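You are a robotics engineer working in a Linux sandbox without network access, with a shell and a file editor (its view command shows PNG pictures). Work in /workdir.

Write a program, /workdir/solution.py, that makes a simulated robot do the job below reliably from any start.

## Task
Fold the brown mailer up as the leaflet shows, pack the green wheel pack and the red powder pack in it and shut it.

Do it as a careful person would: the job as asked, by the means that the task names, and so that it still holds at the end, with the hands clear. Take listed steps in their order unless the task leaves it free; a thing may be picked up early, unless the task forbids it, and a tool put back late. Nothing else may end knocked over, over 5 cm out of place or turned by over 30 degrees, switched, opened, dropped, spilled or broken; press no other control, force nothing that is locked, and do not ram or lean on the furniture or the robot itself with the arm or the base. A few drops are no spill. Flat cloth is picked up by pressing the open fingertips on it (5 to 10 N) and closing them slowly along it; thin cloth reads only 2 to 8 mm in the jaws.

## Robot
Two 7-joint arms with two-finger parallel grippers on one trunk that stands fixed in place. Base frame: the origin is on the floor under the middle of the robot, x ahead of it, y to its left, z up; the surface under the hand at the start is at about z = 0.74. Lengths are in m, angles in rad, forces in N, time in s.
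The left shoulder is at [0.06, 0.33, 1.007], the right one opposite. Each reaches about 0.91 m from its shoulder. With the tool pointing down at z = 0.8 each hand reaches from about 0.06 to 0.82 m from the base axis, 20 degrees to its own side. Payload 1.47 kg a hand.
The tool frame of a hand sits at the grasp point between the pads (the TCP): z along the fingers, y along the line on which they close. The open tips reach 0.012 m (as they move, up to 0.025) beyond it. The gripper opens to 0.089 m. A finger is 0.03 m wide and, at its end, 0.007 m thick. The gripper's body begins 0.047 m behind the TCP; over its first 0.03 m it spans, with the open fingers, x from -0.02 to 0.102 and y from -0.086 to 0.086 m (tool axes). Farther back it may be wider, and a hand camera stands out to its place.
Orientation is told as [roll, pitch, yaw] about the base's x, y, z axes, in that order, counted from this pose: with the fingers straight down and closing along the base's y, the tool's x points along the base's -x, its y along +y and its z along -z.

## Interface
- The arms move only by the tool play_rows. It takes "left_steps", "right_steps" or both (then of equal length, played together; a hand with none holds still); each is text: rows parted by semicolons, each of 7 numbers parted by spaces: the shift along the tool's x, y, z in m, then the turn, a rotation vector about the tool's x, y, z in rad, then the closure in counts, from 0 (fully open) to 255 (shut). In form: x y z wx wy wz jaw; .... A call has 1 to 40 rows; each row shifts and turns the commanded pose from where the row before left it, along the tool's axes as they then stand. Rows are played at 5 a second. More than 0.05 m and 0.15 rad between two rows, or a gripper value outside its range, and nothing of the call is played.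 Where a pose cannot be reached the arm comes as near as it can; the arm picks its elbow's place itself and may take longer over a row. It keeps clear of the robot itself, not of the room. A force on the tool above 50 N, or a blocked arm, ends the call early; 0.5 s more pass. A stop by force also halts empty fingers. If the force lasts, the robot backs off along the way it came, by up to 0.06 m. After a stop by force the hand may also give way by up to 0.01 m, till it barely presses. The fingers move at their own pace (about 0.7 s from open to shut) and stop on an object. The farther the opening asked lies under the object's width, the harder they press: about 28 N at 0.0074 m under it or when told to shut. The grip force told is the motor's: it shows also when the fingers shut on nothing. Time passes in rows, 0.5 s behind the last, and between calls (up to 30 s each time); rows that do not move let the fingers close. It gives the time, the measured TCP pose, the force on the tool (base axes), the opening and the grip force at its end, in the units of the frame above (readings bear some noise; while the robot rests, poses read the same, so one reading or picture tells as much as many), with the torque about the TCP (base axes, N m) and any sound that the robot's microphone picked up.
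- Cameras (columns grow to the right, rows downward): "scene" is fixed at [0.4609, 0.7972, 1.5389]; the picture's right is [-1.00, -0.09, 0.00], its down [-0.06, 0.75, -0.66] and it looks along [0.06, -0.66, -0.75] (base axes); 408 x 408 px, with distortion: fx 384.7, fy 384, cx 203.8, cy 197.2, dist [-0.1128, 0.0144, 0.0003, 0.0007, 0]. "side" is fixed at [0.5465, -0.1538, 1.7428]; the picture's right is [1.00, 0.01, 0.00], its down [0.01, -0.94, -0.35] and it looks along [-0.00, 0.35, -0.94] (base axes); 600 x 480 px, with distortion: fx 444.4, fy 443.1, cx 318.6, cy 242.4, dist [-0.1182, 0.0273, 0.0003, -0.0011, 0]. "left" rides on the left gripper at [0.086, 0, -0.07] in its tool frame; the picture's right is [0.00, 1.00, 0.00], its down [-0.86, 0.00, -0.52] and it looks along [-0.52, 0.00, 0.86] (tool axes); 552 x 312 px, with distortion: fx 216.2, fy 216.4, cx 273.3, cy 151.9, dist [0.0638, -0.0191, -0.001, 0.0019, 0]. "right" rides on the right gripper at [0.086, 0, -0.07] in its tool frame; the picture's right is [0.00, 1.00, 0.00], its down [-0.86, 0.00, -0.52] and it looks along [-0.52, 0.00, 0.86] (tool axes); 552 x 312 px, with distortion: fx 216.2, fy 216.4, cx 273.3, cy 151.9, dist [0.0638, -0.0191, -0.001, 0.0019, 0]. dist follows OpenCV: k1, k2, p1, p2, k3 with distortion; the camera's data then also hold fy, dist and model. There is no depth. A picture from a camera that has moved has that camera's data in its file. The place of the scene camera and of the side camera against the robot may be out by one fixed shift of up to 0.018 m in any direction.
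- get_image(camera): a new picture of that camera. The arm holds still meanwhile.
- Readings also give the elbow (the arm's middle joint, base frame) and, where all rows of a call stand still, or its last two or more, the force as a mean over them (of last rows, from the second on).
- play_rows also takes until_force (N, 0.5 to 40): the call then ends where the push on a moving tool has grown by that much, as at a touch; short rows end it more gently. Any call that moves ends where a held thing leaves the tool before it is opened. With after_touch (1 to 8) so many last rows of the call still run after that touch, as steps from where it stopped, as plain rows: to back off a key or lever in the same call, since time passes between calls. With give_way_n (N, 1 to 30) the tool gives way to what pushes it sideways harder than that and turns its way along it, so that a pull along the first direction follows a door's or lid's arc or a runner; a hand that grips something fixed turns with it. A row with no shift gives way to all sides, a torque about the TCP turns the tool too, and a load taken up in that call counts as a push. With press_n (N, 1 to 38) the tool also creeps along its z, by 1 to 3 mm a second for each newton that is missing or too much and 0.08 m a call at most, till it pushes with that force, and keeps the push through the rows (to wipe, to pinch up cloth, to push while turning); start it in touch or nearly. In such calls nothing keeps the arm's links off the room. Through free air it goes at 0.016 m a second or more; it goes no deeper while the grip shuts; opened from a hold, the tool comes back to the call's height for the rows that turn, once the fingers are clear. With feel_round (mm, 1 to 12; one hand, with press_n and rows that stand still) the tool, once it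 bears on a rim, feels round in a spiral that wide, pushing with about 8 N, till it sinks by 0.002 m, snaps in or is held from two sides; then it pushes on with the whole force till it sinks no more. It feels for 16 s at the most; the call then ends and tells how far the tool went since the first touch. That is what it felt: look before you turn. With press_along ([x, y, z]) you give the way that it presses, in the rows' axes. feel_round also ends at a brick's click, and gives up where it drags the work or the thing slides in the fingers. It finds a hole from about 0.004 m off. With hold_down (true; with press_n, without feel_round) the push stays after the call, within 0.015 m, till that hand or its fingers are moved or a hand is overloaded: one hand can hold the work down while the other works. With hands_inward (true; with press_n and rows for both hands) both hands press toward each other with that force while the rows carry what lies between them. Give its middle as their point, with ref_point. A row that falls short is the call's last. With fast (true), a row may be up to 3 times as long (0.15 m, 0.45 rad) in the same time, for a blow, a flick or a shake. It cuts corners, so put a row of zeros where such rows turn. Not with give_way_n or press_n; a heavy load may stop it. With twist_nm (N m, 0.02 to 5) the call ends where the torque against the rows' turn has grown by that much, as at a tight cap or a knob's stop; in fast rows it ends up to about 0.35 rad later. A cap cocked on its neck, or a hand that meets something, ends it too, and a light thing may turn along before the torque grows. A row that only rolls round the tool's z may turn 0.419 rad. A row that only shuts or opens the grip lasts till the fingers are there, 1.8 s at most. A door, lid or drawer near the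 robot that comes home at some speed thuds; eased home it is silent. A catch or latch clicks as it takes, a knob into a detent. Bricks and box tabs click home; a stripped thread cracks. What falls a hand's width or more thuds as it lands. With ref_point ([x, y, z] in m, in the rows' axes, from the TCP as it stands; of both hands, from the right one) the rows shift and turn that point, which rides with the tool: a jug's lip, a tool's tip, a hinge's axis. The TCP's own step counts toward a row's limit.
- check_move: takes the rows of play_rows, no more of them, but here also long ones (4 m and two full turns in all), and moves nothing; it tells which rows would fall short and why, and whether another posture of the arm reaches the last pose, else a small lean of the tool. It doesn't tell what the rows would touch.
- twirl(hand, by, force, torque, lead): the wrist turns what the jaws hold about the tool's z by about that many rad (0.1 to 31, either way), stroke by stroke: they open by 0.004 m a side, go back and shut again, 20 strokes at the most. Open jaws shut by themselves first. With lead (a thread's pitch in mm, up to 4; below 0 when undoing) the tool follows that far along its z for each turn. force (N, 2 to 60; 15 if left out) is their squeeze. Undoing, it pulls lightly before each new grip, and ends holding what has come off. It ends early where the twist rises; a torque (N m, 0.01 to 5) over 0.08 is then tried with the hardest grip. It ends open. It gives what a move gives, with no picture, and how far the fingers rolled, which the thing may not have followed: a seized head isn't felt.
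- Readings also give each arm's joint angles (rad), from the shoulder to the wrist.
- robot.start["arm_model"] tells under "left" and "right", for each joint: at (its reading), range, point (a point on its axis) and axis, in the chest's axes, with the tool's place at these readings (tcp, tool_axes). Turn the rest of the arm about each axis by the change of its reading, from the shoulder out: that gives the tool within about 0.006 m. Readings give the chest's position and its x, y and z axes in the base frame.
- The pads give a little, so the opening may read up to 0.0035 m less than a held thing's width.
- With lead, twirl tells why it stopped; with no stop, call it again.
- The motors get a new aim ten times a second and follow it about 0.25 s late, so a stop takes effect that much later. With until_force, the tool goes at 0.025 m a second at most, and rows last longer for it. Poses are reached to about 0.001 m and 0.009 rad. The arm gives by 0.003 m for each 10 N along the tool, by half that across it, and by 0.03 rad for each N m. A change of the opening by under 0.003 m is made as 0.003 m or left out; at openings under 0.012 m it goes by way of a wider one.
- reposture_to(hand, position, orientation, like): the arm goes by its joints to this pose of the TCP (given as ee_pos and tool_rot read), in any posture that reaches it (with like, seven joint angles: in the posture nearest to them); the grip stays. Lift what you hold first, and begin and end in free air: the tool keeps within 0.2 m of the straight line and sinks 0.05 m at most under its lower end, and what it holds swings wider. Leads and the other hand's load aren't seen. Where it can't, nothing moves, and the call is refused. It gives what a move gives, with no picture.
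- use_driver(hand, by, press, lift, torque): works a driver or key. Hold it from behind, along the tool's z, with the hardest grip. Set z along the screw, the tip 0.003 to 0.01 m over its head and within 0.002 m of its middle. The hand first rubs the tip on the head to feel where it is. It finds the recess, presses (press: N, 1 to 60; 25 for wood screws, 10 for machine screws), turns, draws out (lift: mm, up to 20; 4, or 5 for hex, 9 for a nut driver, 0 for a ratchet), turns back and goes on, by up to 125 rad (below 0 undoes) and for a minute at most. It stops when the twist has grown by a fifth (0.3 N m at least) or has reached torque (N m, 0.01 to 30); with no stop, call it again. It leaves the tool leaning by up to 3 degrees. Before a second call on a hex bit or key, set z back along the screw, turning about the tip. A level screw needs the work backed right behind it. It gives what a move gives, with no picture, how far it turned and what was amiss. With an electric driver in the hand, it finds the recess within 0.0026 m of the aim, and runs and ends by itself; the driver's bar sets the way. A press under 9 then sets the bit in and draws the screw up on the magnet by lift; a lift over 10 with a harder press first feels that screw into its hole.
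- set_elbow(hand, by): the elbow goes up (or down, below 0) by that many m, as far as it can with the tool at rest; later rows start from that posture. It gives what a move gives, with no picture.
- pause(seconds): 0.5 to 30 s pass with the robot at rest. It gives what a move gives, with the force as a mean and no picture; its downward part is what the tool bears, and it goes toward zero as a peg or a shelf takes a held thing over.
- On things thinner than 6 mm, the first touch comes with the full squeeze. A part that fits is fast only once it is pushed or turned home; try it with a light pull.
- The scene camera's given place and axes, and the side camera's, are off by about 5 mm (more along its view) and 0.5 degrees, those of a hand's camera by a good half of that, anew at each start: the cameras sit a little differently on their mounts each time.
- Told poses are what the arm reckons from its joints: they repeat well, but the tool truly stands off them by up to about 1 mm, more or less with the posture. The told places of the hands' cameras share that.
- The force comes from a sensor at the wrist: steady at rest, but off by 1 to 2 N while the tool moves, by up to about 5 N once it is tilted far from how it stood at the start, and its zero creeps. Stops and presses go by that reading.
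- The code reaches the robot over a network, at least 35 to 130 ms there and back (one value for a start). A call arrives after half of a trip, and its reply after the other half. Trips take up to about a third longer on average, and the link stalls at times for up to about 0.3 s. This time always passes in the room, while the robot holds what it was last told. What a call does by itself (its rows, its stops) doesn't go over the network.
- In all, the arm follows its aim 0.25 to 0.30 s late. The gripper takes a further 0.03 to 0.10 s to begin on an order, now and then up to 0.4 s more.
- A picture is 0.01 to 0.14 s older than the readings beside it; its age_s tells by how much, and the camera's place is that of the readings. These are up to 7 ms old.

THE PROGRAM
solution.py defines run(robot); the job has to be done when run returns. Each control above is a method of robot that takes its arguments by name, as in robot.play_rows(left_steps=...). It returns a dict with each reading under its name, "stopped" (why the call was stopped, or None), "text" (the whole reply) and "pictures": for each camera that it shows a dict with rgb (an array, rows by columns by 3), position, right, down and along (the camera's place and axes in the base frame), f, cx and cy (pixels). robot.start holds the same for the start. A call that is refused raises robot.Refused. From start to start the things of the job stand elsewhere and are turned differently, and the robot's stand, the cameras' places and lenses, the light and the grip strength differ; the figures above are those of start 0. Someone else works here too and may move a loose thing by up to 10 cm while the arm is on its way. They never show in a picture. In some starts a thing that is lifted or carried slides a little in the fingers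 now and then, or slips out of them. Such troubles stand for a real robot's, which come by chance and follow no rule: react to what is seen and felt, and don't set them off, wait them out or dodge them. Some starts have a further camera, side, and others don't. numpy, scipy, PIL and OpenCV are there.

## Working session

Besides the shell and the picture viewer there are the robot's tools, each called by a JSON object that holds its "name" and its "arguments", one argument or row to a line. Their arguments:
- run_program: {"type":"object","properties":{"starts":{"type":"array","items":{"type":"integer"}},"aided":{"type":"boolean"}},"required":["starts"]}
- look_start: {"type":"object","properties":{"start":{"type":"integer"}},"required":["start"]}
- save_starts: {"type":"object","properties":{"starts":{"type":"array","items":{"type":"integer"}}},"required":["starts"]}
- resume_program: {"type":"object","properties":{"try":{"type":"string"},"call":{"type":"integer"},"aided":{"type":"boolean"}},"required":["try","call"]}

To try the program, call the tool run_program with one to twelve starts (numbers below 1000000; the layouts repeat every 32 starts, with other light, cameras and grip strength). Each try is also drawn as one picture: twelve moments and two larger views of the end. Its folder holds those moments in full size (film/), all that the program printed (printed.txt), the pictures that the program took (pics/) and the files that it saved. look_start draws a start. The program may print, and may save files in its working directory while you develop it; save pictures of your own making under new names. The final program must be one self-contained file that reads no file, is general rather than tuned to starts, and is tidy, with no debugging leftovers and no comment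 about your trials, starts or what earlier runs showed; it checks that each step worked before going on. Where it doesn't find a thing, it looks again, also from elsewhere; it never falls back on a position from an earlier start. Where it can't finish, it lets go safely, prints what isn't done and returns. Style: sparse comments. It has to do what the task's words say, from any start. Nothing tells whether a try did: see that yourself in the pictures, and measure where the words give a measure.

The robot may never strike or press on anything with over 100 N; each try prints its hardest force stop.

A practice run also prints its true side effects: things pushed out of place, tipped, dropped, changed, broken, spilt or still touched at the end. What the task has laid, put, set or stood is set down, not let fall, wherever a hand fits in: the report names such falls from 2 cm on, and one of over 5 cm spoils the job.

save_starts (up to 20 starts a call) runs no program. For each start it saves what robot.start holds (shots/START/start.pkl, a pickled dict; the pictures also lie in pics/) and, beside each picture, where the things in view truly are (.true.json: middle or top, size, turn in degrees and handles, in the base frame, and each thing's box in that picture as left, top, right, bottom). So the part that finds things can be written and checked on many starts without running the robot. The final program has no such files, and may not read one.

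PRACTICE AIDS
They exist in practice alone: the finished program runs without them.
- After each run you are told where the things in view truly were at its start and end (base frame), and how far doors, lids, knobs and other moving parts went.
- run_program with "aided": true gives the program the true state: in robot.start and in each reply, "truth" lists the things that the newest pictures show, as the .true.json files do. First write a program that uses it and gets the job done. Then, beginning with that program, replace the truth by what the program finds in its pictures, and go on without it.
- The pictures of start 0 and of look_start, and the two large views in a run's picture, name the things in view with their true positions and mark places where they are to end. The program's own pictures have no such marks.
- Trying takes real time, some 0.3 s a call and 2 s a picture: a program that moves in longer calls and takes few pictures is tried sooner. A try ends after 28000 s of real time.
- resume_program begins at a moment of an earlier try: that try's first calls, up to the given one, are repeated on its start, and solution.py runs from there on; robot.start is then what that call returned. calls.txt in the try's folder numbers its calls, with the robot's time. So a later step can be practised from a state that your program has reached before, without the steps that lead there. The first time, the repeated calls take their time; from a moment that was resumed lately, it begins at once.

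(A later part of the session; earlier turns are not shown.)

```bash
cd /workdir && sed -n 900,1230p solution.py
```

```text
        self.colours[name] = view.table_colour
        return view

    def refined(self, views, state, changed):
        state = state.copy()
        for name, angles in changed.items():
            state[name] = scan(views, state, name, angles)
        folds = {name: 10 if name in changed else 3 for name in PANELS if state[name] > 5 or name in changed}
        return fit(views, state, {"x": 10, "y": 10, "yaw": 4, **folds})

    def look(self, *hands, changed=None):
        hands = hands or [hand for hand in self.hands if not hand.holding]
        return self.match([self.view(hand.name) for hand in hands], changed or {})

    def match(self, views, changed):
        """Brings the mailer's place and folds up to date. changed gives the angles that a fold may now have."""
        state = self.refined(views, self.state, changed)
        share, count = agreement(views, state)
        if share < 0.6 or count < 30:
            places = search(views, self.state, vec(*(self.state[k] for k in PLACE_KEYS)), 130, 45)
            state = max([state] + [self.refined(views, s, changed) for s in places], key=lambda s: agreement(views, s)[1])
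            share, count = agreement(views, state)
        if share < 0.4 or count < 20:
            raise Trouble("the mailer is not seen")
        before, self.state = self.box, state
        if norm(self.box.o - before.o) > 20 and any(hand.holding not in (None, "pack") for hand in self.hands):
            raise Trouble("the mailer has moved")
        return views

    def check(self, name, low, high=200):
        if not low <= self.state[name] <= high:
            raise Trouble(f"the {name if isinstance(name, str) else ' '.join(name)} stands at {self.state[name]:.0f} degrees")

    def review(self, folds):
        """Finds out how the mailer and these folds stand: from the side and from above, between open fingers."""
        def go(pose):
            self.arms.play({hand.name: [hand.world(pose)] * 3 for hand in self.hands})

        for hand in self.hands:
            hand.rest()
        for by in ((0, 0, 0), (30, -90, 60), (70, 50, 90)):
            views = []
            for pose in (SIGHT, REST._replace(gap=OPEN)):
                go(shifted(pose, by))
                views += [self.view(name) for name in HANDS]
            go(REST)
            with suppress(Trouble):
                for _ in range(2):
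                    self.match(views, {name: range(0, 111, 5) for name in folds})
                return
        raise Trouble("the mailer is not seen")

    def overlook(self, middle, camera, height):
        """Poses for both hands beside a point of the table."""
        return {h: tip(middle + (0, -140 * s, height), facing((cs(camera), s * sn(camera), 0))) for h, s in SIDE.items()}

    def survey(self):
        """Finds the blank, and from several sides of it how the cameras sit on the hands."""
        middle, self.state = vec(540, 40, TABLE), defaultdict(float)
        for name in sorted(HANDS, key=lambda h: self.arms.pose(h).p[1] * SIDE[h]):
            self.arms.swing(name, self.overlook(middle, -135, 230)[name])
        self.arms.play({h: [pose] * 4 for h, pose in self.overlook(middle, -135, 230).items()})
        self.edge = table_edge([self.view(h) for h in HANDS])
        for offset in (0, 150, -150):
            self.arms.play({h: [pose] for h, pose in self.overlook(middle + offset * Y, -135, 230).items()})
            views = [self.view(h) for h in HANDS]
            found = [fit(views, s, dict(x=30, y=30, yaw=15)) for s in search(views, self.state, vec(560, 50, 0), 280, 180)]
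            self.state = max(found, key=lambda s: coverage(views, s) + 20 * agreement(views, s)[1])
            if coverage(views, self.state) > 0.7 * sum((view.evidence > 0).sum() for view in views) > 4000:
                break
        else:
            raise Trouble("the blank is not seen")
        middle = np.clip(self.box.p(0, 50, 0), (480, -100, 0), (590, 150, TABLE))
        for camera, height in ((-90, 170), (-35, 170), (30, 200)):
            self.arms.play({h: [pose] for h, pose in self.overlook(middle, camera, height).items()})
            views += [self.view(h) for h in HANDS]
        mounts = {(h, i): 3 if i < 3 else 0.35 for h in HANDS for i in range(6)}
        self.state = fit(views, self.state, {"x": 30, "y": 30, "yaw": 10, **mounts}, (16, 10, 6, 4, 3, 3, 2, 2))
        for name in HANDS:
            self.packs[name] = self.best_pack(views, name)
        if agreement(views, self.state)[0] < 0.7:
            raise Trouble("the pictures of the blank do not agree")

    def best_pack(self, views, name):
        return max((find_pack(v, self.state, PACKS[name]) for v in views if v.hand == name), key=lambda f: f[1])[0]

    # Setting out

    def locate_pack(self, name):
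        """Looks for the hand's pack from above: where it was last, then all over its side of the table."""
        spots = [(x, -SIDE[name] * y) for y in (310, 130) for x in (500, 670)]
        for x, y in ([self.packs[name].o[:2]] if self.packs.get(name) else []) + spots:
            height = 250 if abs(y - self.box.o[1]) < 260 else 180
            self.arms.swing(name, tip((np.clip(x - 50, 380, 620), y, TABLE + height), facing(-X)))
            self.packs[name] = find_pack(self.view(name), self.state, PACKS[name])[0]
            if self.packs[name]:
                return
        raise Trouble(f"the {PACKS[name].name} is not seen")

    def room(self, point, places):
        """How far a point of the table is from the blank, wherever of these places it lies."""
        rim = rim_points(defaultdict(float))[::4] * (1, 1, 0)
        return min(np.linalg.norm(rim - place.local(point) * (1, 1, 0), axis=1).min() for place in places)

    def clear_table(self):
        """Moves the packs out of the blank's way."""
        way = [self.box.toward(WORK, s) for s in np.linspace(0, 1, 16)]
        for name, hand in zip(HANDS, self.hands):
            if not self.packs[name]:
                self.locate_pack(name)
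            spot = self.packs[name].o
            if self.room(spot, way[1:]) < 62 or self.room(spot, [WORK]) < 85:
                spots = [vec(x, -SIDE[name] * y, TABLE) for x in range(max(470, self.edge + 60), 700, 20) for y in range(240, 460, 20)]
                self.take_pack(hand)
                self.park_pack(hand, min(spots, key=lambda p: norm(p - spot) + 20 * max(0, 95 - self.room(p, way))))

    def place_blank(self):
        """Cages the blank between two fingertips and slides it to where both hands can work on it."""
        for _ in range(10):
            self.look_over()
            self.clear_table()
            start = self.box
            if norm(start.o - WORK.o) < 8 and abs(wrap(start.yaw - WORK.yaw)) < 3:
                return
            nooks, axis, share = plan_stroke(start, WORK)
            halfway = start.toward(WORK, share / 2)

            def seat(name, place, clear, z):
                """The fingers push with a narrow side, since the broad ones ride up on the card."""
                point = nooks[name] + np.sign(nooks[name]) * (6 + 9 * axis[:2] + clear)
                ahead = halfway.v(*axis)[:2] @ (halfway.p(*nooks[name], 0)[:2] - SHOULDERS[name])
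                return tip(place.p(*point, z), place.R @ facing(axis if ahead > 0 else -axis))

            for name in sorted(HANDS, key=lambda h: (seat(h, start, 0, 0).p - self.arms.aim[h].p)[1] * SIDE[h]):
                self.arms.swing(name, seat(name, start, 6, 120))
            self.look()
            if norm(self.box.o - start.o) > 10:
                continue
            start, level = self.box, {}
            self.arms.play({h: [seat(h, start, 6, 60), seat(h, start, 6, 6)] for h in HANDS})
            for name in HANDS:
                felt = self.arms.touch(name, 9)
                level[name] = min(1.2, tip_of(self.arms.aim[name])[2] - TABLE) if felt else 1.5
            self.arms.play({h: [seat(h, start.toward(WORK, s), 1, level[h]) for s in np.linspace(0, share, 25)] for h in HANDS})
            end = start.toward(WORK, share)
            self.arms.play({h: [seat(h, end, 6, level[h] + 1), seat(h, end, 6, 150)] for h in HANDS})
            self.state.update(x=end.o[0], y=end.o[1], yaw=end.yaw)
        raise Trouble("the blank does not come to its place")

    def look_over(self):
        middle = np.clip(self.box.p(0, 30, 0), (480, -100, 0), (590, 150, TABLE))
        poses = self.overlook(middle, -90, 190)
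        for name in sorted(HANDS, key=lambda h: (poses[h].p - self.arms.aim[h].p)[1] * SIDE[h]):
            self.arms.swing(name, poses[name])
        views = self.look()
        for name in HANDS:
            self.packs[name] = self.best_pack(views, name) or self.packs[name]

    def set_out(self):
        self.survey()
        self.place_blank()

    # Folding the tray

    def get_under(self, hand, outward, edge):
        """Lowers the pad outside the edge of a panel that has room under it."""
        hand.move(*(pad(outward, edge + 12 * outward + z * UP, 30, up=9) for z in (60, 0)))

    def pry(self, hand, outward, edge, length, top, force):
        """Lifts a panel's edge off the table and gets the pad under it."""
        corner = (-14, 25, 0)
        hand.move(*(pad(outward, edge + 5 * outward + z * UP, 6, 0, 5, 14) for z in (60, 5)))
        edge = edge + outward / 2 + (hand.find_table(corner) - 0.7) * UP
        hand.push([pad(outward, edge, 6, 0, 5, 14)] * 5, 0.8 * force, -outward)
        way = pry_path(outward, tip_of(hand.pose(), corner), length, top)
        hand.push(way[:18], force, -outward)
        crept = hand.pose().p - way[17].p
        if norm(crept) > 20:
            raise Trouble("the pad slid over the edge")
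        hand.push([shifted(pose, crept) for pose in way[18:]], 0.7 * force, -outward * cs(10) - UP * sn(10))

    def raise_front(self):
        hand = self.right
        self.left.hold(HOLD_MIDDLE)
        hand.rest()
        self.look()
        hand.swing(pad(-Y, (40, -125, 110), 6))
        overhangs = self.box.p(0, -70, 0)[0] < self.edge
        least = -7 if overhangs else self.state["front"] - 12
        if overhangs or least > 16:
            self.get_under(hand, -Y, 43 * X + on_panel(54, -Y, least, 62.7))
        else:
            self.pry(hand, -Y, 28 * X + on_panel(54, -Y, 0, 62.7), 66, 28, 5.5)
            self.state["front"], least = 25, 28
            self.look(hand, changed={"front": range(0, 71, 3)})
            self.check("front", 14)
        hand.move(*(front_pose(angle) for angle in steps(-6, 3, 60, 6, 126, 3, 135) if angle > least))
        self.arms.wait(20)
        hand.move(*map(front_pose, steps(130, -10, 70)), pad(-Y, (58, -88, 100), 15))
        self.state["front"] = 77
        self.review(["front"])
        self.check("front", 68, 95)

    def lift_back(self):
        """Lifts the lid by its wing's far edge until the back wall stays well off the table."""
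        hand, R = self.right, wing_tool(10)
        self.left.hold(HOLD_MIDDLE)
        hand.rest()
        self.look()
        hand.swing(tip((130, 180, 120), R))
        hand.move(*(tip((79.7, 218, z), R, 0, WING_CORNER) for z in (60, 5)))

        def push(poses, angle):
            hand.push(poses, 4, -WING_NORMAL * cs(angle) - UP * sn(angle))

        level = hand.find_table(WING_CORNER)
        push([tip((78, 213, level - 1), R, 0, WING_CORNER)] * 6, 0)
        edge = vec(*tip_of(hand.pose(), WING_CORNER)[:2], level)
        push([wing_edge_pose(edge, a, a, wing_tool(10, ramp(a, [3, 8], [0, 15]), ramp(a, [1, 8], [0, 32])), 0, 1)
              for a in steps(0.5, 0.75, 8)], 6)
        push([wing_edge_pose(edge, 8, 8, wing_tool(yaw, 15, 32), 0, 1.3) for yaw in (7, 4, 1, -2, -4)], 10)
        hand.move(*(back_pose(edge, a, ramp(a, [8, 25], [8, 17])) for a in steps(9, 1, 20, 2, 44, 4, 48, 3, 66)))
        hand.move(*(back_pose(edge, a, 10, 8, -3) for a in steps(66, -6, 18)))
        self.left.rest()
        self.state["back"] = 30
        self.look(self.left, changed={"back": range(0, 61, 3), "lid": range(-8, 21, 4)})
        self.check("back", 15)

    def raise_back(self):
        hand = self.right
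        if self.state["back"] < 12:
            self.lift_back()
        else:
            below = back_pose(WING_EDGE, min(18, self.state["back"] - 5), 0, 8, -3)
            hand.swing(tip((190, 130, 150), below.R))
            hand.move(tip((190, 230, 100), below.R), shifted(below, (40, 30, 0)), below)
        self.left.hold(HOLD_FLAP)
        hand.move(*(back_pose(WING_EDGE, a, 14, 8, 0) for a in steps(18, 3, 60, 4, 128)))
        self.arms.wait(20)
        hand.move(*(back_pose(WING_EDGE, a, 10, 8, 0) for a in steps(128, -8, 56)))
        hand.move(*(tip((190, y, 150), hand.pose().R) for y in (130, -60)))
        hand.rest()
        self.state["back"] = 77
        self.look(changed={"back": range(0, 111, 5), "lid": range(-8, 21, 4)})
        self.check("back", 66)

    def fold_ear(self, hand, wall):
        name, end = (hand.name, wall + " ear"), 1 if wall == "back" else -1
        hand.rest()
        self.other(hand).hold(HOLD_FLOOR)
        self.look()
        fold = np.clip(self.state[wall], 72, 88)
        start = ear_pose(end, fold, 0, 14)
        # With the elbow turned in, the wrist stays bent, and the elbow does not wander toward the wall.
        hand.swing(shifted(start, (60, 0, 110)), twist=-1.3 if wall == "back" else 0)
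        hand.move(shifted(start, (60, 0, 60)), start, *(ear_pose(end, fold, a) for a in steps(0, 6, 144)))
        self.arms.wait(10)
        hand.move(*(ear_pose(end, fold, a) for a in steps(134, -12, 74)))
        if wall == "back":
            hand.move(shifted(start, (45, -10, 40)), shifted(start, (60, 0, 110)))
            hand.swing(REST)
        else:
            hand.shift(50, 0, 60)
        hand.rest()
        self.state[name] = 85
        self.look(changed={name: range(0, 101, 10)})
        self.check(name, 35)
        self.state[name] = 85

    def raise_flap(self, hand, hold):
        name = hand.name, "outer"
        hand.rest()
        self.other(hand).hold(hold)
        self.look()
        hand.swing(pad(X, (225, 0, 130), 6))
        least = self.state[name] - 8
        if least > 6:
            self.get_under(hand, X, on_panel(83.3, X, least, 131))
        else:
            self.pry(hand, X, on_panel(83.3, X, 0, 131) - 14 * Y, 125, 30, 4)
        hand.move(*(flap_pose(angle) for angle in steps(15, 2, 45, 3, 93) if angle > least))
        hand.move(pad(X, (130, 0, 105), 30), pad(X, (200, 0, 110), 20), pad(X, (250, 0, 150), 10))
        hand.rest()
        self.state[name] = 50
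        self.look(changed={name: range(0, 91, 5)})
        self.check(name, 30)

    def hold_ears(self, hand):
        """Pinches the ends of both ears and pushes them down, which stands the long walls upright."""
        front, back = self.state["front"], self.state["back"]
        top, lean = 8 + (87 - (front + back) / 2) / 1.13, np.clip(2.7 * (front - back), 8, 21)
        hand.turn_to(shifted(ears_pose(150, lean, 0), 140 * X))
        hand.move(shifted(ears_pose(110, lean, 30), 70 * X), ears_pose(90, lean, 30), ears_pose(top, lean, 30))
        hand.move(*[ears_pose(top, lean, 0)] * 4)
        hand.holding = "ears"
        if not 1 < hand.opening() < 5:
            raise Trouble("the ears are not gripped")
        way = [ears_pose(top + share * (6 - top), lean + share * (9 - lean), 0) for share in steps(0.1, 0.1, 1)]
        z, lean = 6, 9
        for corrections_left in (3, 2, 1, 0):
            height = tip_of(hand.pose())[2]
            # Rocking the wrist frees ears that stick.
            hand.move(*way, *(ears_pose(z, lean + rock, 0) for rock in (-3, -3, 0, 0, 0)))
            for wall in ("front", "back"):
                self.state[wall] = min(90, self.state[wall] + 1.13 * (height - tip_of(hand.pose())[2]))
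            self.look(changed={wall: [self.state[wall]] for wall in ("front", "back")})
            front, back = self.state["front"], self.state["back"]
            if min(front, back) > 84.5 or front > 87 or not corrections_left:
                break
            # Leaning the wrist forward favours the front wall.
            more = np.clip(2.5 * (back - front), 0, 20 - lean)
            z, lean, way = z - np.clip(min(87 - (front + back) / 2, 88.5 - front) / 1.13 - more / 4, 0, 1.5), lean + more, []
        # Past upright, the front wall gets under the side wall's top. A lighter push keeps it from creeping there.
        hand.shift(0, 0, max(0, tip_of(hand.pose())[2] - 1.5 - z))
        self.check("front", 78, 91.3)

    def release_ears(self, hand):
        hand.move(*[ears_pose(9, 9, 24)] * 3, ears_pose(90, 9, 24))
        hand.rest()

    def roll_wall(self, hand, clicks):
        """Rolls the inner wall over the ears, squeezes it against the outer one and wrings it down."""
        hand.turn_to(lead(225, 150, 8, 66, -22))
        if self.state[hand.name, "inner"] < 30:
            hand.move(lead(225, 56, 8, 66, -22), *map(upright_pose, steps(30, 4, 90)), *map(roll_pose, steps(5, 5, 95)))
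        else:
            outer = min(55, self.state[hand.name, "outer"])
            start = curled_pose(outer, 86, 9)
            hand.move(*[shifted(start, -90 * start.R[:, 2])] * 2, start,
                      *(curled_pose(angle, 86) for angle in steps(outer, 5, 90)), *(curled_pose(90, gap) for gap in (78, 70, 64)))
        hand.move(*map(roll_pose, steps(100, 5, 180)), *[lead(78, 14, 3, 4)] * 3)
```

```bash
cd /workdir && sed -n 1230,1525p solution.py
```

```text
        hand.move(*map(roll_pose, steps(100, 5, 180)), *[lead(78, 14, 3, 4)] * 3)
        self.state.update({(hand.name, "outer"): 90, (hand.name, "top"): 80, (hand.name, "inner"): 100})
        thickness = hand.opening()
        if thickness < 14:
            for out in (-3, -7, -10, -13, -16):
                if self.arms.clicks < clicks:
                    hand.move(lead(78, 8, out + 3, 4), *[lead(78, 8, out, 4)] * 2)
            hand.move(*[lead(78, 11, 0, 4)] * 2)
        hand.move(*[lead(62, 14, 0, 36)] * 3, lead(62, 80, 0, 36), *[lead(80, 80, 0, 0)] * 2, lead(80, 73, 0, 0))
        if thickness < 14:
            hand.touch(14, 18)
        hand.rest()

    def look_at_side(self, hand):
        """A side wall that has not latched springs back with its inner wall curled."""
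        outer, top, inner = ((hand.name, part) for part in ("outer", "top", "inner"))
        self.look(changed={outer: range(0, 91, 10)})
        if self.state[outer] < 80 and self.state[inner] > 30:
            self.state.update({top: 44, inner: 63})
            self.look(changed={outer: range(0, 91, 5)})
        self.check(outer, 80)

    def latch_wall(self, hand, clicks):
        """Presses on the side wall until so many tabs have been heard to click into the floor."""
        for hold in (None, HOLD_WALL, HOLD_WALL._replace(point=(84, -30, 65), force=24),
                     HOLD_WALL._replace(point=(87, 12, 65), force=28)):
            if hold:
                hand.hold(hold)
            for each in self.hands:
                each.rest()
            self.look_at_side(hand)
            if self.arms.clicks >= clicks:
                return
        raise Trouble(f"the {hand.name} wall's tabs have not clicked")

    def roll_right_wall(self):
        if self.state["right", "outer"] < 80:
            for hand in self.hands:
                hand.rest()
            self.look(changed={"front": [77], "back": [75]})
            self.hold_ears(self.left)
            self.roll_wall(self.right, 2)
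            self.release_ears(self.left)
        self.latch_wall(self.right, 2)

    def roll_left_wall(self):
        if self.state["left", "outer"] < 80:
            self.right.hold(HOLD_WALL)
            self.roll_wall(self.left, 4)
        self.latch_wall(self.left, 4)

    # Packing

    def grasp_pose(self, name, yaw, z, gap):
        toward = vec(cs(yaw), sn(yaw), 0)
        R = rot(np.cross(UP, toward), PACK_LEAN) @ facing(toward)
        return tip(self.packs[name].o + z * UP, R, PACKS[name].width)._replace(gap=gap)

    def grasp_yaw(self, name):
        """Of the two ways to take a pack across, the one in reach that keeps the hand clear of mailer and wall."""
        def room(yaw):
            pose = self.grasp_pose(name, yaw, 7, 0)
            camera = pose.p + pose.R @ (104, 0, -60)
            return (min(120, np.linalg.norm(rim - camera, axis=1).min(), camera[1] + 560)
                    - 20 * self.arms.chains[name].posture(shifted(pose, 110 * UP))[1] - 10 * cs(yaw))

        rim = rim_points(self.state)
        yaws = [yaw for yaw in self.packs[name].yaw + vec(0, 180)
                if not any(in_the_way(rim, self.grasp_pose(name, yaw, z, 80)) for z in (7, 60, 120))]
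        return max(yaws, key=room) if yaws else None

    def take_pack(self, hand):
        name, pack = hand.name, PACKS[hand.name]
        for _ in range(5):
            self.locate_pack(name)
            expected, yaw = self.packs[name], self.grasp_yaw(name)
            if yaw is None:
                hand.rest()
                away = self.box.local(expected.o) * (1, 1, 0)
                self.slide_tray(self.other(hand), Place(*(self.box.o - self.box.R @ away * 65 / norm(away))[:2], self.box.yaw))
                continue
            self.arms.swing(name, self.grasp_pose(name, yaw, 165 if self.state["back"] > 45 else 130, 80))
            self.arms.move(name, self.grasp_pose(name, yaw, 55, 80))
            seen = find_pack(self.view(name), self.state, pack)[0]
            self.packs[name] = seen or expected
            if seen and norm(seen.o - expected.o) < 15 and abs(wrap(seen.yaw - expected.yaw)) < 15:
                yaw += wrap(seen.yaw - expected.yaw)
                self.arms.move(name, self.grasp_pose(name, yaw, 35, 80))
                if not self.arms.move(name, self.grasp_pose(name, yaw, 7, 80), until_force=8):
                    self.arms.grip(name, 0)
                    if abs(hand.opening() - pack.width) < 4:
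                        hand.holding = "pack"
                        return
                    self.arms.grip(name, 80)
            hand.shift(0, 0, 120)
        raise Trouble(f"the {pack.name} cannot be gripped")

    def check_held(self, hand):
        if abs(hand.opening() - PACKS[hand.name].width) > 4:
            raise Trouble(f"the {PACKS[hand.name].name} slipped")

    def set_down(self, hand):
        """Lowers the held pack the last way and lets go of it."""
        self.check_held(hand)
        hand.touch(16)
        self.arms.grip(hand.name, PACKS[hand.name].width + 10)
        hand.holding = None

    def park_pack(self, hand, spot):
        name, start = hand.name, self.arms.aim[hand.name]
        self.arms.move(name, shifted(start, 15 * UP), shifted(start, spot - self.packs[name].o + 15 * UP), step=20)
        self.packs[name] = Place(*spot[:2], self.packs[name].yaw)
        hand.shift(0, 0, -5)
        self.set_down(hand)
        hand.shift(0, 0, 130)

    def is_packed(self, hand):
        """Whether the other hand's camera, from between its open fingers, sees this hand's pack in the tray."""
        other = self.other(hand)
        other.move(*[REST._replace(gap=OPEN)] * 4)
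        seen = find_pack(self.look(other)[0], self.state, PACKS[hand.name])[0]
        other.move(*[REST] * 4)
        return seen and np.all(abs(self.box.local(seen.o)[:2]) < (62, 32))

    def put_pack(self, hand):
        pack, aside = PACKS[hand.name], put_pose(PACKS[hand.name], 100, 0, 260)
        self.take_pack(hand)
        hand.shift(0, 0, 30)
        hand.shift(max(0, 280 - hand.pose().p[0]), 0, 50)
        self.check_held(hand)
        hand.swing(aside, wrists=(-2.5,))
        self.look(self.other(hand))
        self.check_held(hand)
        hand.move(put_pose(pack, 105, 0))
        self.check_held(hand)
        if hand.move(put_pose(pack, 60, 0), put_pose(pack, 26, 0), until_force=6) and tip_of(hand.pose())[2] > 50:
            hand.move(put_pose(pack, 105, 0), aside, tip((300, -15, 100), tool(180, 0, PACK_LEAN)))
            raise Trouble(f"the {pack.name} met the tray's rim")
        self.set_down(hand)
        hand.move(*(put_pose(pack, z, pack.width + 10) for z in (30, 60, 100)))
        hand.rest()
        if not self.is_packed(hand):
            raise Trouble(f"the {pack.name} is not seen in the tray")

    def pack(self, hand):
        if not self.is_packed(hand):
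            self.put_pack(hand)

    # Closing

    def pinch(self, hand):
        """Holds the mailer by its front wall. Tells the fold at which it holds that wall."""
        wall = 90 if self.state["right", "outer"] > 80 else self.state["front"]
        above = pinch_pose(100, 24, wall, 31)
        hand.move(shifted(above, (110, 0, 40)), above, pinch_pose(85, 24, wall), pinch_pose(48, 24, wall),
                  *[pinch_pose(48, 0, wall)] * 4)
        hand.holding = "front"
        if not 1 < hand.opening() < 6:
            raise Trouble("the front wall is not gripped")
        return wall

    def unpinch(self, hand, wall):
        above = pinch_pose(100, 20, wall, 31)
        hand.move(*[pinch_pose(48, 20, wall)] * 3, pinch_pose(85, 20, wall), above, shifted(above, (130, 0, 20)))
        hand.rest()

    def fold_wing(self, hand):
        holder, start, name = self.other(hand), wing_pose(0, 14), (hand.name, "wing")
        self.look()
        wall = self.pinch(holder)
        self.look()
        hand.move(shifted(start, (90, -50, 50)), shifted(start, (60, 0, 30)), start, *map(wing_pose, steps(0, 6, 156)))
        self.arms.wait(10)
        hand.move(*map(wing_pose, steps(146, -12, 74)))
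        hand.shift(60, 0, 10)
        hand.shift(10, -90, 10)
        hand.rest()
        self.state[name] = 92
        self.look(changed={name: range(0, 111, 10)})
        self.check(name, 60)
        self.unpinch(holder, wall)

    def slide_tray(self, hand, goal):
        self.site = goal
        self.look()
        wall = self.pinch(hand)
        self.look()
        start, way = self.box, []
        for share in np.linspace(0, 1, 10):
            place = start.toward(goal, share)
            self.state.update(x=place.o[0], y=place.o[1], yaw=place.yaw)
            way.append(hand.world(pinch_pose(48, 0, wall)))
        self.arms.move(hand.name, *way)
        self.unpinch(hand, wall)
        self.look()
        if norm(self.box.o - goal.o) > 20:
            raise Trouble("the tray did not come along")

    def bring_back(self):
        """Returns the mailer to its place if it has wandered. The flat lid lies near the end of the reach."""
        distance, turn = (12, 5) if self.state["back"] < 60 else (35, 12)
        if norm(self.box.o - self.site.o) > distance or abs(wrap(self.box.yaw - self.site.yaw)) > turn:
            if self.state["front"] < 25:
                self.place_blank()
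            elif self.state["front"] > 60 and self.state["lid"] < 20:
                self.slide_tray(self.left, self.site)

    def gently(self, hand, poses):
        if hand.move(*poses, until_force=12):
            raise Trouble("the lid met something")

    def fold_tuck(self):
        """Lays the lid down, bends the tuck over the front wall and drives it on by its edge."""
        hand = self.left
        self.right.hold(HOLD_TRAY)
        self.look()
        lid = [heel(on_tuck(a, 3, ramp(a, [0, 40], [54, 40])) + (30, 0)) for a in steps(96, -4, 5)]
        hand.move(*(shifted(lid[0], by) for by in ((190, -120, 0), (150, 10, 10), (0, 10, 10))))
        self.gently(hand, lid)
        self.gently(hand, [heel((-91, 66)), heel((-93, 21))])
        self.gently(hand, map(tuck_edge_pose, steps(44, 4, 64, 2, 110, 4, 114, 3, 132)))
        self.arms.wait(8)
        self.gently(hand, [heel(point, 5) for point in ((-50, 78), (-75, 85), (-100, 95), (-105, 165))])
        for each in self.hands:
            each.rest()
        self.state.update(lid=46, tuck=73)
        self.look(changed={"lid": range(0, 91, 5), "tuck": range(0, 111, 5)})
        self.check("tuck", 55)

    def shut_lid(self):
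        """Squeezes the tuck toward the lid, lowers it behind the front wall and presses the lid home."""
        hand, start = self.left, squeeze_pose(38, 58)
        self.right.hold(HOLD_TRAY)
        self.look()
        hand.move(shifted(start, 55 * UP))
        if self.state["lid"] < 68:
            self.gently(hand, [start] + [squeeze_pose(38, fold) for fold in steps(62, 4, 122) for _ in range(2)])
            self.gently(hand, [squeeze_pose(ajar, 122) for ajar in steps(36, -2, 24)])
            self.gently(hand, [squeeze_pose(24, fold) for fold in steps(112, -10, 82) for _ in range(2)])
        hand.move(*map(shut_pose, steps(24, -2, -2)), until_force=12)
        self.state.update(lid=91, tuck=88)
        self.review(["lid", "tuck"])
        self.check("lid", 85)

    # The whole

    def plan(self):
        """The steps, each with the folds that it changes."""
        left, right = self.hands
        return [("set the blank out", self.set_out, None),
                ("raise the front wall", self.raise_front, ["front"]),
                ("raise the back wall", self.raise_back, ["back", "lid"]),
                *((f"fold the {hand.name} {wall} ear", partial(self.fold_ear, hand, wall), [])
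                  for hand in self.hands for wall in ("back", "front")),
                ("raise the right side", partial(self.raise_flap, right, HOLD_FLOOR), [("right", "outer")]),
                ("roll the right side", self.roll_right_wall, [("right", "outer"), "front", "back"]),
                ("raise the left side", partial(self.raise_flap, left, HOLD_WALL), [("left", "outer")]),
                ("roll the left side", self.roll_left_wall, [("left", "outer")]),
                *((f"pack the {PACKS[hand.name].name}", partial(self.pack, hand), []) for hand in (right, left)),
                ("slide the tray back", partial(self.slide_tray, right, CLOSING), []),
                *((f"fold the {hand.name} wing", partial(self.fold_wing, hand), [(hand.name, "wing")]) for hand in (right, left)),
                ("fold the tuck", self.fold_tuck, ["lid", "tuck"]),
                ("shut the lid", self.shut_lid, ["lid", "tuck"])]

    def let_go(self):
        """Lifts the working hand first, then the one that holds the mailer."""
        for hand in sorted(self.hands, key=lambda hand: hand.holding is not None):
            with suppress(Trouble, self.robot.Refused):
                hand.let_go()
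                if self.state["front"] > 10:
                    hand.rest()

    def do(self, name, step, folds):
        """Carries out a step. If it fails, lets go, looks how things stand and tries again."""
        for attempt in range(4):
            try:
                if attempt and folds is not None:
                    self.review(folds)
                    self.bring_back()
                step()
                return True
            except (Trouble, self.robot.Refused) as trouble:
                print(f"Could not {name}: {trouble}.")
                self.let_go()
        return False


def run(robot):
    job = Job(robot)
    plan = job.plan()
    while plan and job.do(*plan[0]):
        plan.pop(0)
    if plan:
        print("Not done: " + ", ".join(name for name, _, _ in plan) + ".")
    else:
        print("The mailer is folded, packed and shut.")
```

{"name": "run_program", "arguments": {
  "starts": [77,78,79,80,81,83,84,85,86,87,88,114]
}}

```text
start 77: the program ran to its end; ended at 840 s after 378 calls; force stops 0; side effects: none; picture: runs/085_start77/film.png
truly, at the start (base frame, m): brown mailer middle [0.532, 0.063, 0.741], turned -59.0 degrees; green wheel pack middle [0.536, 0.419, 0.75], turned -93.0 degrees; brown mailer inside top [0.536, 0.065, 0.743], turned -59.0 degrees; red powder pack middle [0.588, -0.227, 0.749], turned -167.0 degrees; brown mailer left inner wall middle [0.437, 0.22, 0.741], turned to 0.0 degrees (shut 90.0, open 0.0); brown mailer left wall top middle [0.454, 0.191, 0.741], turned to 0.0 degrees (shut 90.0, open 0.0); brown mailer left outer wall middle [0.472, 0.161, 0.741], turned to -0.0 degrees (shut 90.0, open 0.0); brown mailer left back ear middle [0.55, 0.195, 0.741], turned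 to 0.0 degrees (shut 90.0, open 0.0); brown mailer left lid wing middle [0.628, 0.232, 0.741], turned to 0.0 degrees (shut 90.0, open 0.0); brown mailer left front ear middle [0.407, 0.107, 0.741], turned to -0.0 degrees (shut 90.0, open 0.0); brown mailer right front ear middle [0.514, -0.07, 0.741], turned to -0.0 degrees (shut 90.0, open 0.0); brown mailer back wall middle [0.605, 0.107, 0.741], turned to -0.0 degrees (shut 90.0, open 0.0); brown mailer front wall middle [0.46, 0.018, 0.741], turned to 0.0 degrees (shut 90.0, open 0.0); brown mailer right outer wall middle [0.592, -0.036, 0.741], turned to -0.0 degrees (shut 90.0, open 0.0); brown mailer lid middle [0.677, 0.151, 0.741], turned to -0.0 degrees (shut 90.0, open 0.0); brown mailer right wall top middle [0.61, -0.065, 0.741], turned to 0.0 degrees (shut 90.0, open 0.0)
truly, at the end (base frame, m): brown mailer middle [0.573, 0.001, 0.741], turned -91.0 degrees; green wheel pack middle [0.574, 0.033, 0.753], turned -177.0 degrees; brown mailer inside top [0.577, 0.001, 0.743], turned -91.0 degrees; red powder pack middle [0.574, -0.036, 0.752], turned 178.0 degrees; brown mailer right wall top middle [0.572, -0.079, 0.805], turned to 84.4 degrees (shut 90.0, open 0.0); brown mailer left wall top middle [0.574, 0.081, 0.805], turned to 86.1 degrees (shut 90.0, open 0.0); brown mailer right lid wing middle [0.573, -0.07, 0.78], turned to 92.9 degrees (shut 90.0, open 0.0); brown mailer right outer wall middle [0.572, -0.083, 0.773], turned to 89.6 degrees (shut 90.0, open 0.0); brown mailer left lid wing middle [0.575, 0.072, 0.78], turned to 91.7 degrees (shut 90.0, open 0.0); brown mailer right inner wall middle [0.572, -0.075, 0.774], turned to 94.9 degrees (shut 90.0, open 0.0); brown mailer left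 outer wall middle [0.574, 0.084, 0.773], turned to 89.6 degrees (shut 90.0, open 0.0); brown mailer left inner wall middle [0.574, 0.077, 0.774], turned to 93.2 degrees (shut 90.0, open 0.0); brown mailer left front ear middle [0.543, 0.081, 0.772], turned to 89.5 degrees (shut 90.0, open 0.0); brown mailer right back ear middle [0.602, -0.08, 0.771], turned to 89.5 degrees (shut 90.0, open 0.0); brown mailer left back ear middle [0.603, 0.081, 0.771], turned to 89.5 degrees (shut 90.0, open 0.0); brown mailer lid middle [0.574, 0.001, 0.803], turned to 91.2 degrees (shut 90.0, open 0.0)
truly, parts that move: brown mailer left inner wall turns from 90 (shut) to 0 (open) degrees: 0 at the start, 0 to 109.4 on the way, 93.2 at the end; brown mailer left wall top turns from 90 (shut) to 0 (open) degrees: 0 at the start, -0.5 to 86.2 on the way, 86.1 at the end; brown mailer left outer wall turns from 90 (shut) to 0 (open) degrees: -0 at the start, -0 to 90.4 on the way, 89.6 at the end; brown mailer left back ear turns from 90 (shut) to 0 (open) degrees: 0 at the start, -1.6 to 140.5 on the way, 89.5 at the end; brown mailer left lid wing turns from 90 (shut) to 0 (open) degrees: 0 at the start, 0 to 154 on the way, 91.7 at the end; brown mailer left front ear turns from 90 (shut) to 0 (open) degrees: -0 at the start, -0 to 143.5 on the way, 89.5 at the end; brown mailer right front ear turns from 90 (shut) to 0 (open) degrees: -0 at the start, -0 to 143.8 on the way, 89.5 at the end; brown mailer back wall turns from 90 (shut) to 0 (open) degrees: -0 at the start, -0 to 90.8 on the way, 90.6 at the end
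Could not pack the green wheel pack: the green wheel pack is not seen in the tray.
The mailer is folded, packed and shut.

start 78: the program ran to its end; ended at 814 s after 352 calls; force stops 0; side effects: none; picture: runs/085_start78/film.png
truly, at the start (base frame, m): brown mailer middle [0.606, 0.133, 0.741], turned -151.0 degrees; green wheel pack middle [0.619, 0.433, 0.75], turned -39.0 degrees; brown mailer inside top [0.608, 0.129, 0.743], turned -151.0 degrees; red powder pack middle [0.619, -0.228, 0.749], turned -14.0 degrees; brown mailer right front ear middle [0.474, 0.156, 0.741], turned to -0.0 degrees (shut 90.0, open 0.0); brown mailer front wall middle [0.565, 0.207, 0.741], turned to 0.0 degrees (shut 90.0, open 0.0); brown mailer left front ear middle [0.656, 0.256, 0.741], turned to -0.0 degrees (shut 90.0, open 0.0); brown mailer right outer wall middle [0.505, 0.077, 0.741], turned to -0.0 degrees (shut 90.0, open 0.0); brown mailer right wall top middle [0.475, 0.06, 0.741], turned to 0.0 degrees (shut 90.0, open 0.0); brown mailer right inner wall middle [0.445, 0.043, 0.741], turned to 0.0 degrees (shut 90.0, open 0.0); brown mailer left outer wall middle [0.706, 0.188, 0.741], turned to -0.0 degrees (shut 90.0, open 0.0); brown mailer right back ear middle [0.556, 0.009, 0.741], turned to 0.0 degrees (shut 90.0, open 0.0); brown mailer back wall middle [0.647, 0.058, 0.741], turned to -0.0 degrees (shut 90.0, open 0.0); brown mailer left wall top middle [0.737, 0.205, 0.741], turned to 0.0 degrees (shut 90.0, open 0.0); brown mailer right lid wing middle [0.605, -0.062, 0.741], turned to 0.0 degrees (shut 90.0, open 0.0); brown mailer left inner wall middle [0.767, 0.222, 0.741], turned to 0.0 degrees (shut 90.0, open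 0.0)
truly, at the end (base frame, m): brown mailer middle [0.577, 0.001, 0.741], turned -90.0 degrees; green wheel pack middle [0.578, 0.034, 0.753], turned 4.0 degrees; brown mailer inside top [0.581, 0.001, 0.743], turned -90.0 degrees; red powder pack middle [0.578, -0.035, 0.752], turned 177.0 degrees; brown mailer right wall top middle [0.576, -0.079, 0.805], turned to 86.9 degrees (shut 90.0, open 0.0); brown mailer left wall top middle [0.577, 0.081, 0.805], turned to 86.2 degrees (shut 90.0, open 0.0); brown mailer right lid wing middle [0.577, -0.069, 0.78], turned to 94.1 degrees (shut 90.0, open 0.0); brown mailer right outer wall middle [0.576, -0.083, 0.773], turned to 89.6 degrees (shut 90.0, open 0.0); brown mailer right inner wall middle [0.576, -0.075, 0.774], turned to 92.4 degrees (shut 90.0, open 0.0); brown mailer left lid wing middle [0.578, 0.072, 0.78], turned to 92.9 degrees (shut 90.0, open 0.0); brown mailer right front ear middle [0.546, -0.079, 0.772], turned to 89.5 degrees (shut 90.0, open 0.0); brown mailer left outer wall middle [0.577, 0.085, 0.773], turned to 89.6 degrees (shut 90.0, open 0.0); brown mailer left inner wall middle [0.577, 0.077, 0.774], turned to 93.1 degrees (shut 90.0, open 0.0); brown mailer left front ear middle [0.547, 0.081, 0.772], turned to 89.5 degrees (shut 90.0, open 0.0); brown mailer right back ear middle [0.606, -0.079, 0.771], turned to 89.5 degrees (shut 90.0, open 0.0); brown mailer left back ear middle [0.607, 0.081, 0.771], turned to 89.5 degrees (shut 90.0, open 0.0)
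truly, parts that move: brown mailer right front ear turns from 90 (shut) to 0 (open) degrees: -0 at the start, -1.2 to 143.3 on the way, 89.5 at the end; brown mailer front wall turns from 90 (shut) to 0 (open) degrees: 0 at the start, 0 to 135 on the way, 89.8 at the end; brown mailer left front ear turns from 90 (shut) to 0 (open) degrees: -0 at the start, -1.2 to 142.2 on the way, 89.5 at the end; brown mailer right outer wall turns from 90 (shut) to 0 (open) degrees: -0 at the start, -0 to 90.4 on the way, 89.6 at the end; brown mailer right wall top turns from 90 (shut) to 0 (open) degrees: 0 at the start, 0 to 86.9 on the way, 86.9 at the end; brown mailer right inner wall turns from 90 (shut) to 0 (open) degrees: 0 at the start, 0 to 109.5 on the way, 92.4 at the end; brown mailer left outer wall turns from 90 (shut) to 0 (open) degrees: -0 at the start, -0 to 90.4 on the way, 89.6 at the end; brown mailer right back ear turns from 90 (shut) to 0 (open) degrees: 0 at the start, -1.4 to 144.8 on the way, 89.5 at the end
The mailer is folded, packed and shut.

start 79: the program ran to its end; ended at 860 s after 365 calls; force stops 0; side effects: none; picture: runs/085_start79/film.png
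truly, at the start (base frame, m): brown mailer middle [0.612, -0.108, 0.741], turned -115.0 degrees; green wheel pack middle [0.643, 0.252, 0.75], turned 28.0 degrees; brown mailer inside top [0.615, -0.11, 0.743], turned -115.0 degrees; red powder pack middle [0.58, -0.428, 0.749], turned 66.0 degrees; brown mailer right front ear middle [0.492, -0.167, 0.741], turned to -0.0 degrees (shut 90.0, open 0.0); brown mailer right inner wall middle [0.535, -0.275, 0.741], turned to 0.0 degrees (shut 90.0, open 0.0); brown mailer right wall top middle [0.549, -0.244, 0.741], turned to 0.0 degrees (shut 90.0, open 0.0); brown mailer right outer wall middle [0.564, -0.213, 0.741], turned to -0.0 degrees (shut 90.0, open 0.0); brown mailer front wall middle [0.534, -0.073, 0.741], turned to 0.0 degrees (shut 90.0, open 0.0); brown mailer right back ear middle [0.645, -0.238, 0.741], turned to 0.0 degrees (shut 90.0, open 0.0)
truly, at the end (base frame, m): brown mailer middle [0.576, 0.002, 0.741], turned -91.0 degrees; green wheel pack middle [0.58, 0.033, 0.753], turned -176.0 degrees; brown mailer inside top [0.58, 0.002, 0.743], turned -91.0 degrees; red powder pack middle [0.577, -0.035, 0.752], turned 175.0 degrees; brown mailer right wall top middle [0.575, -0.078, 0.805], turned to 82.6 degrees (shut 90.0, open 0.0); brown mailer left wall top middle [0.578, 0.082, 0.805], turned to 83.7 degrees (shut 90.0, open 0.0); brown mailer right lid wing middle [0.577, -0.069, 0.78], turned to 91.9 degrees (shut 90.0, open 0.0); brown mailer left lid wing middle [0.579, 0.072, 0.78], turned to 94.3 degrees (shut 90.0, open 0.0); brown mailer right outer wall middle [0.575, -0.082, 0.773], turned to 89.6 degrees (shut 90.0, open 0.0); brown mailer right inner wall middle [0.575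, -0.075, 0.774], turned to 96.7 degrees (shut 90.0, open 0.0); brown mailer right front ear middle [0.545, -0.078, 0.772], turned to 89.5 degrees (shut 90.0, open 0.0); brown mailer left outer wall middle [0.578, 0.085, 0.773], turned to 89.6 degrees (shut 90.0, open 0.0); brown mailer left inner wall middle [0.578, 0.078, 0.774], turned to 95.6 degrees (shut 90.0, open 0.0); brown mailer left front ear middle [0.547, 0.082, 0.772], turned to 89.5 degrees (shut 90.0, open 0.0); brown mailer right back ear middle [0.605, -0.079, 0.771], turned to 89.5 degrees (shut 90.0, open 0.0); brown mailer left back ear middle [0.607, 0.081, 0.771], turned to 89.5 degrees (shut 90.0, open 0.0)
truly, parts that move: brown mailer right front ear turns from 90 (shut) to 0 (open) degrees: -0 at the start, -0 to 143.4 on the way, 89.5 at the end; brown mailer right inner wall turns from 90 (shut) to 0 (open) degrees: 0 at the start, 0 to 108.9 on the way, 96.7 at the end; brown mailer right wall top turns from 90 (shut) to 0 (open) degrees: 0 at the start, 0 to 82.6 on the way, 82.6 at the end; brown mailer right outer wall turns from 90 (shut) to 0 (open) degrees: -0 at the start, -0 to 90.4 on the way, 89.6 at the end; brown mailer front wall turns from 90 (shut) to 0 (open) degrees: 0 at the start, 0 to 132.1 on the way, 90 at the end; brown mailer right back ear turns from 90 (shut) to 0 (open) degrees: 0 at the start, -1.3 to 143.3 on the way, 89.5 at the end; brown mailer left front ear turns from 90 (shut) to 0 (open) degrees: -0 at the start, -0 to 144 on the way, 89.5 at the end; brown mailer left inner wall turns from 90 (shut) to 0 (open) degrees: 0 at the start, 0 to 109.4 on the way, 95.6 at the end
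The mailer is folded, packed and shut.

start 80: the program ran to its end; ended at 847 s after 370 calls; force stops 0; side effects: none; picture: runs/085_start80/film.png
truly, at the start (base frame, m): brown mailer middle [0.496, 0.009, 0.741], turned -77.0 degrees; green wheel pack middle [0.482, 0.347, 0.75], turned 61.0 degrees; brown mailer inside top [0.499, 0.01, 0.743], turned -77.0 degrees; red powder pack middle [0.504, -0.293, 0.749], turned -54.0 degrees; brown mailer left inner wall middle [0.454, 0.189, 0.741], turned to 0.0 degrees (shut 90.0, open 0.0); brown mailer right front ear middle [0.437, -0.111, 0.741], turned to -0.0 degrees (shut 90.0, open 0.0); brown mailer left wall top middle [0.462, 0.155, 0.741], turned to 0.0 degrees (shut 90.0, open 0.0); brown mailer right outer wall middle [0.522, -0.103, 0.741], turned to -0.0 degrees (shut 90.0, open 0.0); brown mailer right wall top middle [0.529, -0.137, 0.741], turned to 0.0 degrees (shut 90.0, open 0.0); brown mailer left outer wall middle [0.47, 0.121, 0.741], turned to -0.0 degrees (shut 90.0, open 0.0); brown mailer right inner wall middle [0.537, -0.17, 0.741], turned to 0.0 degrees (shut 90.0, open 0.0); brown mailer left back ear middle [0.554, 0.129, 0.741], turned to 0.0 degrees (shut 90.0, open 0.0); brown mailer front wall middle [0.413, -0.01, 0.741], turned to 0.0 degrees (shut 90.0, open 0.0); brown mailer left front ear middle [0.39, 0.092, 0.741], turned to -0.0 degrees (shut 90.0, open 0.0); brown mailer right back ear middle [0.601, -0.073, 0.741], turned to 0.0 degrees (shut 90.0, open 0.0); brown mailer left lid wing middle [0.639, 0.14, 0.741], turned to 0.0 degrees (shut 90.0, open 0.0)
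truly, at the end (base frame, m): brown mailer middle [0.576, 0.002, 0.741], turned -91.0 degrees; green wheel pack middle [0.579, 0.032, 0.753], turned 3.0 degrees; brown mailer inside top [0.58, 0.001, 0.743], turned -91.0 degrees; red powder pack middle [0.577, -0.036, 0.752], turned -4.0 degrees; brown mailer right wall top middle [0.575, -0.079, 0.805], turned to 82.9 degrees (shut 90.0, open 0.0); brown mailer left wall top middle [0.578, 0.082, 0.805], turned to 80.4 degrees (shut 90.0, open 0.0); brown mailer right lid wing middle [0.576, -0.07, 0.78], turned to 91.5 degrees (shut 90.0, open 0.0); brown mailer right outer wall middle [0.575, -0.082, 0.773], turned to 89.6 degrees (shut 90.0, open 0.0); brown mailer left lid wing middle [0.579, 0.072, 0.78], turned to 94.7 degrees (shut 90.0, open 0.0); brown mailer right inner wall middle [0.575, -0.075, 0.774], turned to 96.4 degrees (shut 90.0, open 0.0); brown mailer right front ear middle [0.545, -0.078, 0.772], turned to 89.5 degrees (shut 90.0, open 0.0); brown mailer left outer wall middle [0.578, 0.085, 0.773], turned to 89.6 degrees (shut 90.0, open 0.0); brown mailer left inner wall middle [0.578, 0.078, 0.775], turned to 98.8 degrees (shut 90.0, open 0.0); brown mailer left front ear middle [0.548, 0.082, 0.772], turned to 89.5 degrees (shut 90.0, open 0.0); brown mailer right back ear middle [0.605, -0.079, 0.771], turned to 89.5 degrees (shut 90.0, open 0.0); brown mailer left back ear middle [0.608, 0.081, 0.771], turned to 89.5 degrees (shut 90.0, open 0.0)
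truly, parts that move: brown mailer left inner wall turns from 90 (shut) to 0 (open) degrees: 0 at the start, 0 to 109.4 on the way, 98.8 at the end; brown mailer right front ear turns from 90 (shut) to 0 (open) degrees: -0 at the start, -0 to 141.7 on the way, 89.5 at the end; brown mailer left wall top turns from 90 (shut) to 0 (open) degrees: 0 at the start, -0.5 to 80.4 on the way, 80.4 at the end; brown mailer right outer wall turns from 90 (shut) to 0 (open) degrees: -0 at the start, -0 to 90.4 on the way, 89.6 at the end; brown mailer right wall top turns from 90 (shut) to 0 (open) degrees: 0 at the start, 0 to 82.9 on the way, 82.9 at the end; brown mailer left outer wall turns from 90 (shut) to 0 (open) degrees: -0 at the start, -0 to 90.4 on the way, 89.6 at the end; brown mailer right inner wall turns from 90 (shut) to 0 (open) degrees: 0 at the start, 0 to 109.4 on the way, 96.4 at the end; brown mailer left back ear turns from 90 (shut) to 0 (open) degrees: 0 at the start, -1.4 to 143.9 on the way, 89.5 at the end
The mailer is folded, packed and shut.

start 81: the program ran to its end; ended at 837 s after 378 calls; force stops 6, the hardest at 73 N; side effects: none; picture: runs/085_start81/film.png
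truly, at the start (base frame, m): brown mailer middle [0.545, 0.072, 0.741], turned -84.0 degrees; green wheel pack middle [0.649, 0.382, 0.75], turned 95.0 degrees; brown mailer inside top [0.549, 0.073, 0.743], turned -84.0 degrees; red powder pack middle [0.618, -0.227, 0.749], turned -120.0 degrees; brown mailer left front ear middle [0.452, 0.167, 0.741], turned to -0.0 degrees (shut 90.0, open 0.0); brown mailer left inner wall middle [0.528, 0.255, 0.741], turned to 0.0 degrees (shut 90.0, open 0.0); brown mailer left wall top middle [0.531, 0.221, 0.741], turned to 0.0 degrees (shut 90.0, open 0.0); brown mailer right front ear middle [0.472, -0.039, 0.741], turned to -0.0 degrees (shut 90.0, open 0.0); brown mailer left outer wall middle [0.534, 0.187, 0.741], turned to -0.0 degrees (shut 90.0, open 0.0); brown mailer front wall middle [0.461, 0.064, 0.741], turned to 0.0 degrees (shut 90.0, open 0.0); brown mailer right wall top middle [0.56, -0.077, 0.741], turned to 0.0 degrees (shut 90.0, open 0.0); brown mailer right inner wall middle [0.563, -0.111, 0.741], turned to 0.0 degrees (shut 90.0, open 0.0); brown mailer right outer wall middle [0.557, -0.042, 0.741], turned to -0.0 degrees (shut 90.0, open 0.0); brown mailer left back ear middle [0.619, 0.184, 0.741], turned to 0.0 degrees (shut 90.0, open 0.0); brown mailer back wall middle [0.631, 0.081, 0.741], turned to -0.0 degrees (shut 90.0, open 0.0); brown mailer right back ear middle [0.639, -0.023, 0.741], turned to 0.0 degrees (shut 90.0, open 0.0)
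truly, at the end (base frame, m): brown mailer middle [0.429, -0.318, 0.741], turned -88.0 degrees; green wheel pack middle [0.43, -0.286, 0.753], turned -173.0 degrees; brown mailer inside top [0.433, -0.318, 0.743], turned -88.0 degrees; red powder pack middle [0.432, -0.354, 0.752], turned 178.0 degrees; brown mailer right lid wing middle [0.486, -0.412, 0.857], turned to 1.1 degrees (shut 90.0, open 0.0); brown mailer left lid wing middle [0.481, -0.222, 0.857], turned to 0.0 degrees (shut 90.0, open 0.0); brown mailer right wall top middle [0.431, -0.399, 0.805], turned to 84.0 degrees (shut 90.0, open 0.0); brown mailer tuck flap middle [0.484, -0.317, 0.937], turned to -0.0 degrees (shut 90.0, open 0.0); brown mailer left wall top middle [0.427, -0.238, 0.805], turned to 84.0 degrees (shut 90.0, open 0.0); brown mailer lid middle [0.484, -0.317, 0.857], turned to 0.4 degrees (shut 90.0, open 0.0); brown mailer right front ear middle [0.401, -0.399, 0.772], turned to 89.5 degrees (shut 90.0, open 0.0); brown mailer right outer wall middle [0.432, -0.402, 0.773], turned to 89.6 degrees (shut 90.0, open 0.0); brown mailer right inner wall middle [0.431, -0.395, 0.774], turned to 95.3 degrees (shut 90.0, open 0.0); brown mailer right back ear middle [0.462, -0.398, 0.772], turned to 89.5 degrees (shut 90.0, open 0.0); brown mailer left outer wall middle [0.426, -0.235, 0.773], turned to 89.6 degrees (shut 90.0, open 0.0); brown mailer left inner wall middle [0.427, -0.242, 0.774], turned to 95.3 degrees (shut 90.0, open 0.0)
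truly, parts that move: brown mailer left front ear turns from 90 (shut) to 0 (open) degrees: -0 at the start, -0 to 143.5 on the way, 89.5 at the end; brown mailer left inner wall turns from 90 (shut) to 0 (open) degrees: 0 at the start, 0 to 109.1 on the way, 95.3 at the end; brown mailer left wall top turns from 90 (shut) to 0 (open) degrees: 0 at the start, -0.5 to 84.9 on the way, 84 at the end; brown mailer right front ear turns from 90 (shut) to 0 (open) degrees: -0 at the start, -0 to 144.2 on the way, 89.5 at the end; brown mailer left outer wall turns from 90 (shut) to 0 (open) degrees: -0 at the start, -0 to 90.4 on the way, 89.6 at the end; brown mailer front wall turns from 90 (shut) to 0 (open) degrees: 0 at the start, 0 to 133.4 on the way, 90 at the end; brown mailer right wall top turns from 90 (shut) to 0 (open) degrees: 0 at the start, 0 to 84 on the way, 84 at the end; brown mailer right inner wall turns from 90 (shut) to 0 (open) degrees: 0 at the start, 0 to 103.9 on the way, 95.3 at the end
Could not pack the green wheel pack: the green wheel pack is not seen in the tray.
Could not pack the green wheel pack: the arm was stopped (stopped in row 9 (right hand): the force on the tool passed its limit at 73 N (the readings are from after the stop); the commanded pose is now the measured one).
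Could not pack the green wheel pack: the arm was stopped (stopped in row 3 (right hand): the force on the tool passed its limit at 54 N (the readings are from after the stop); the commanded pose is now the measured one).
Could not pack the green wheel pack: the arm was stopped (stopped in row 2 (right hand): the force on the tool passed its limit at 52 N (the readings are from after the stop); the commanded pose is now the measured one).
Not done: pack the green wheel pack, slide the tray back, fold the right wing, fold the left wing, fold the tuck, shut the lid.

start 83: the program ran to its end; ended at 854 s after 375 calls; force stops 0; side effects: none; picture: runs/085_start83/film.png
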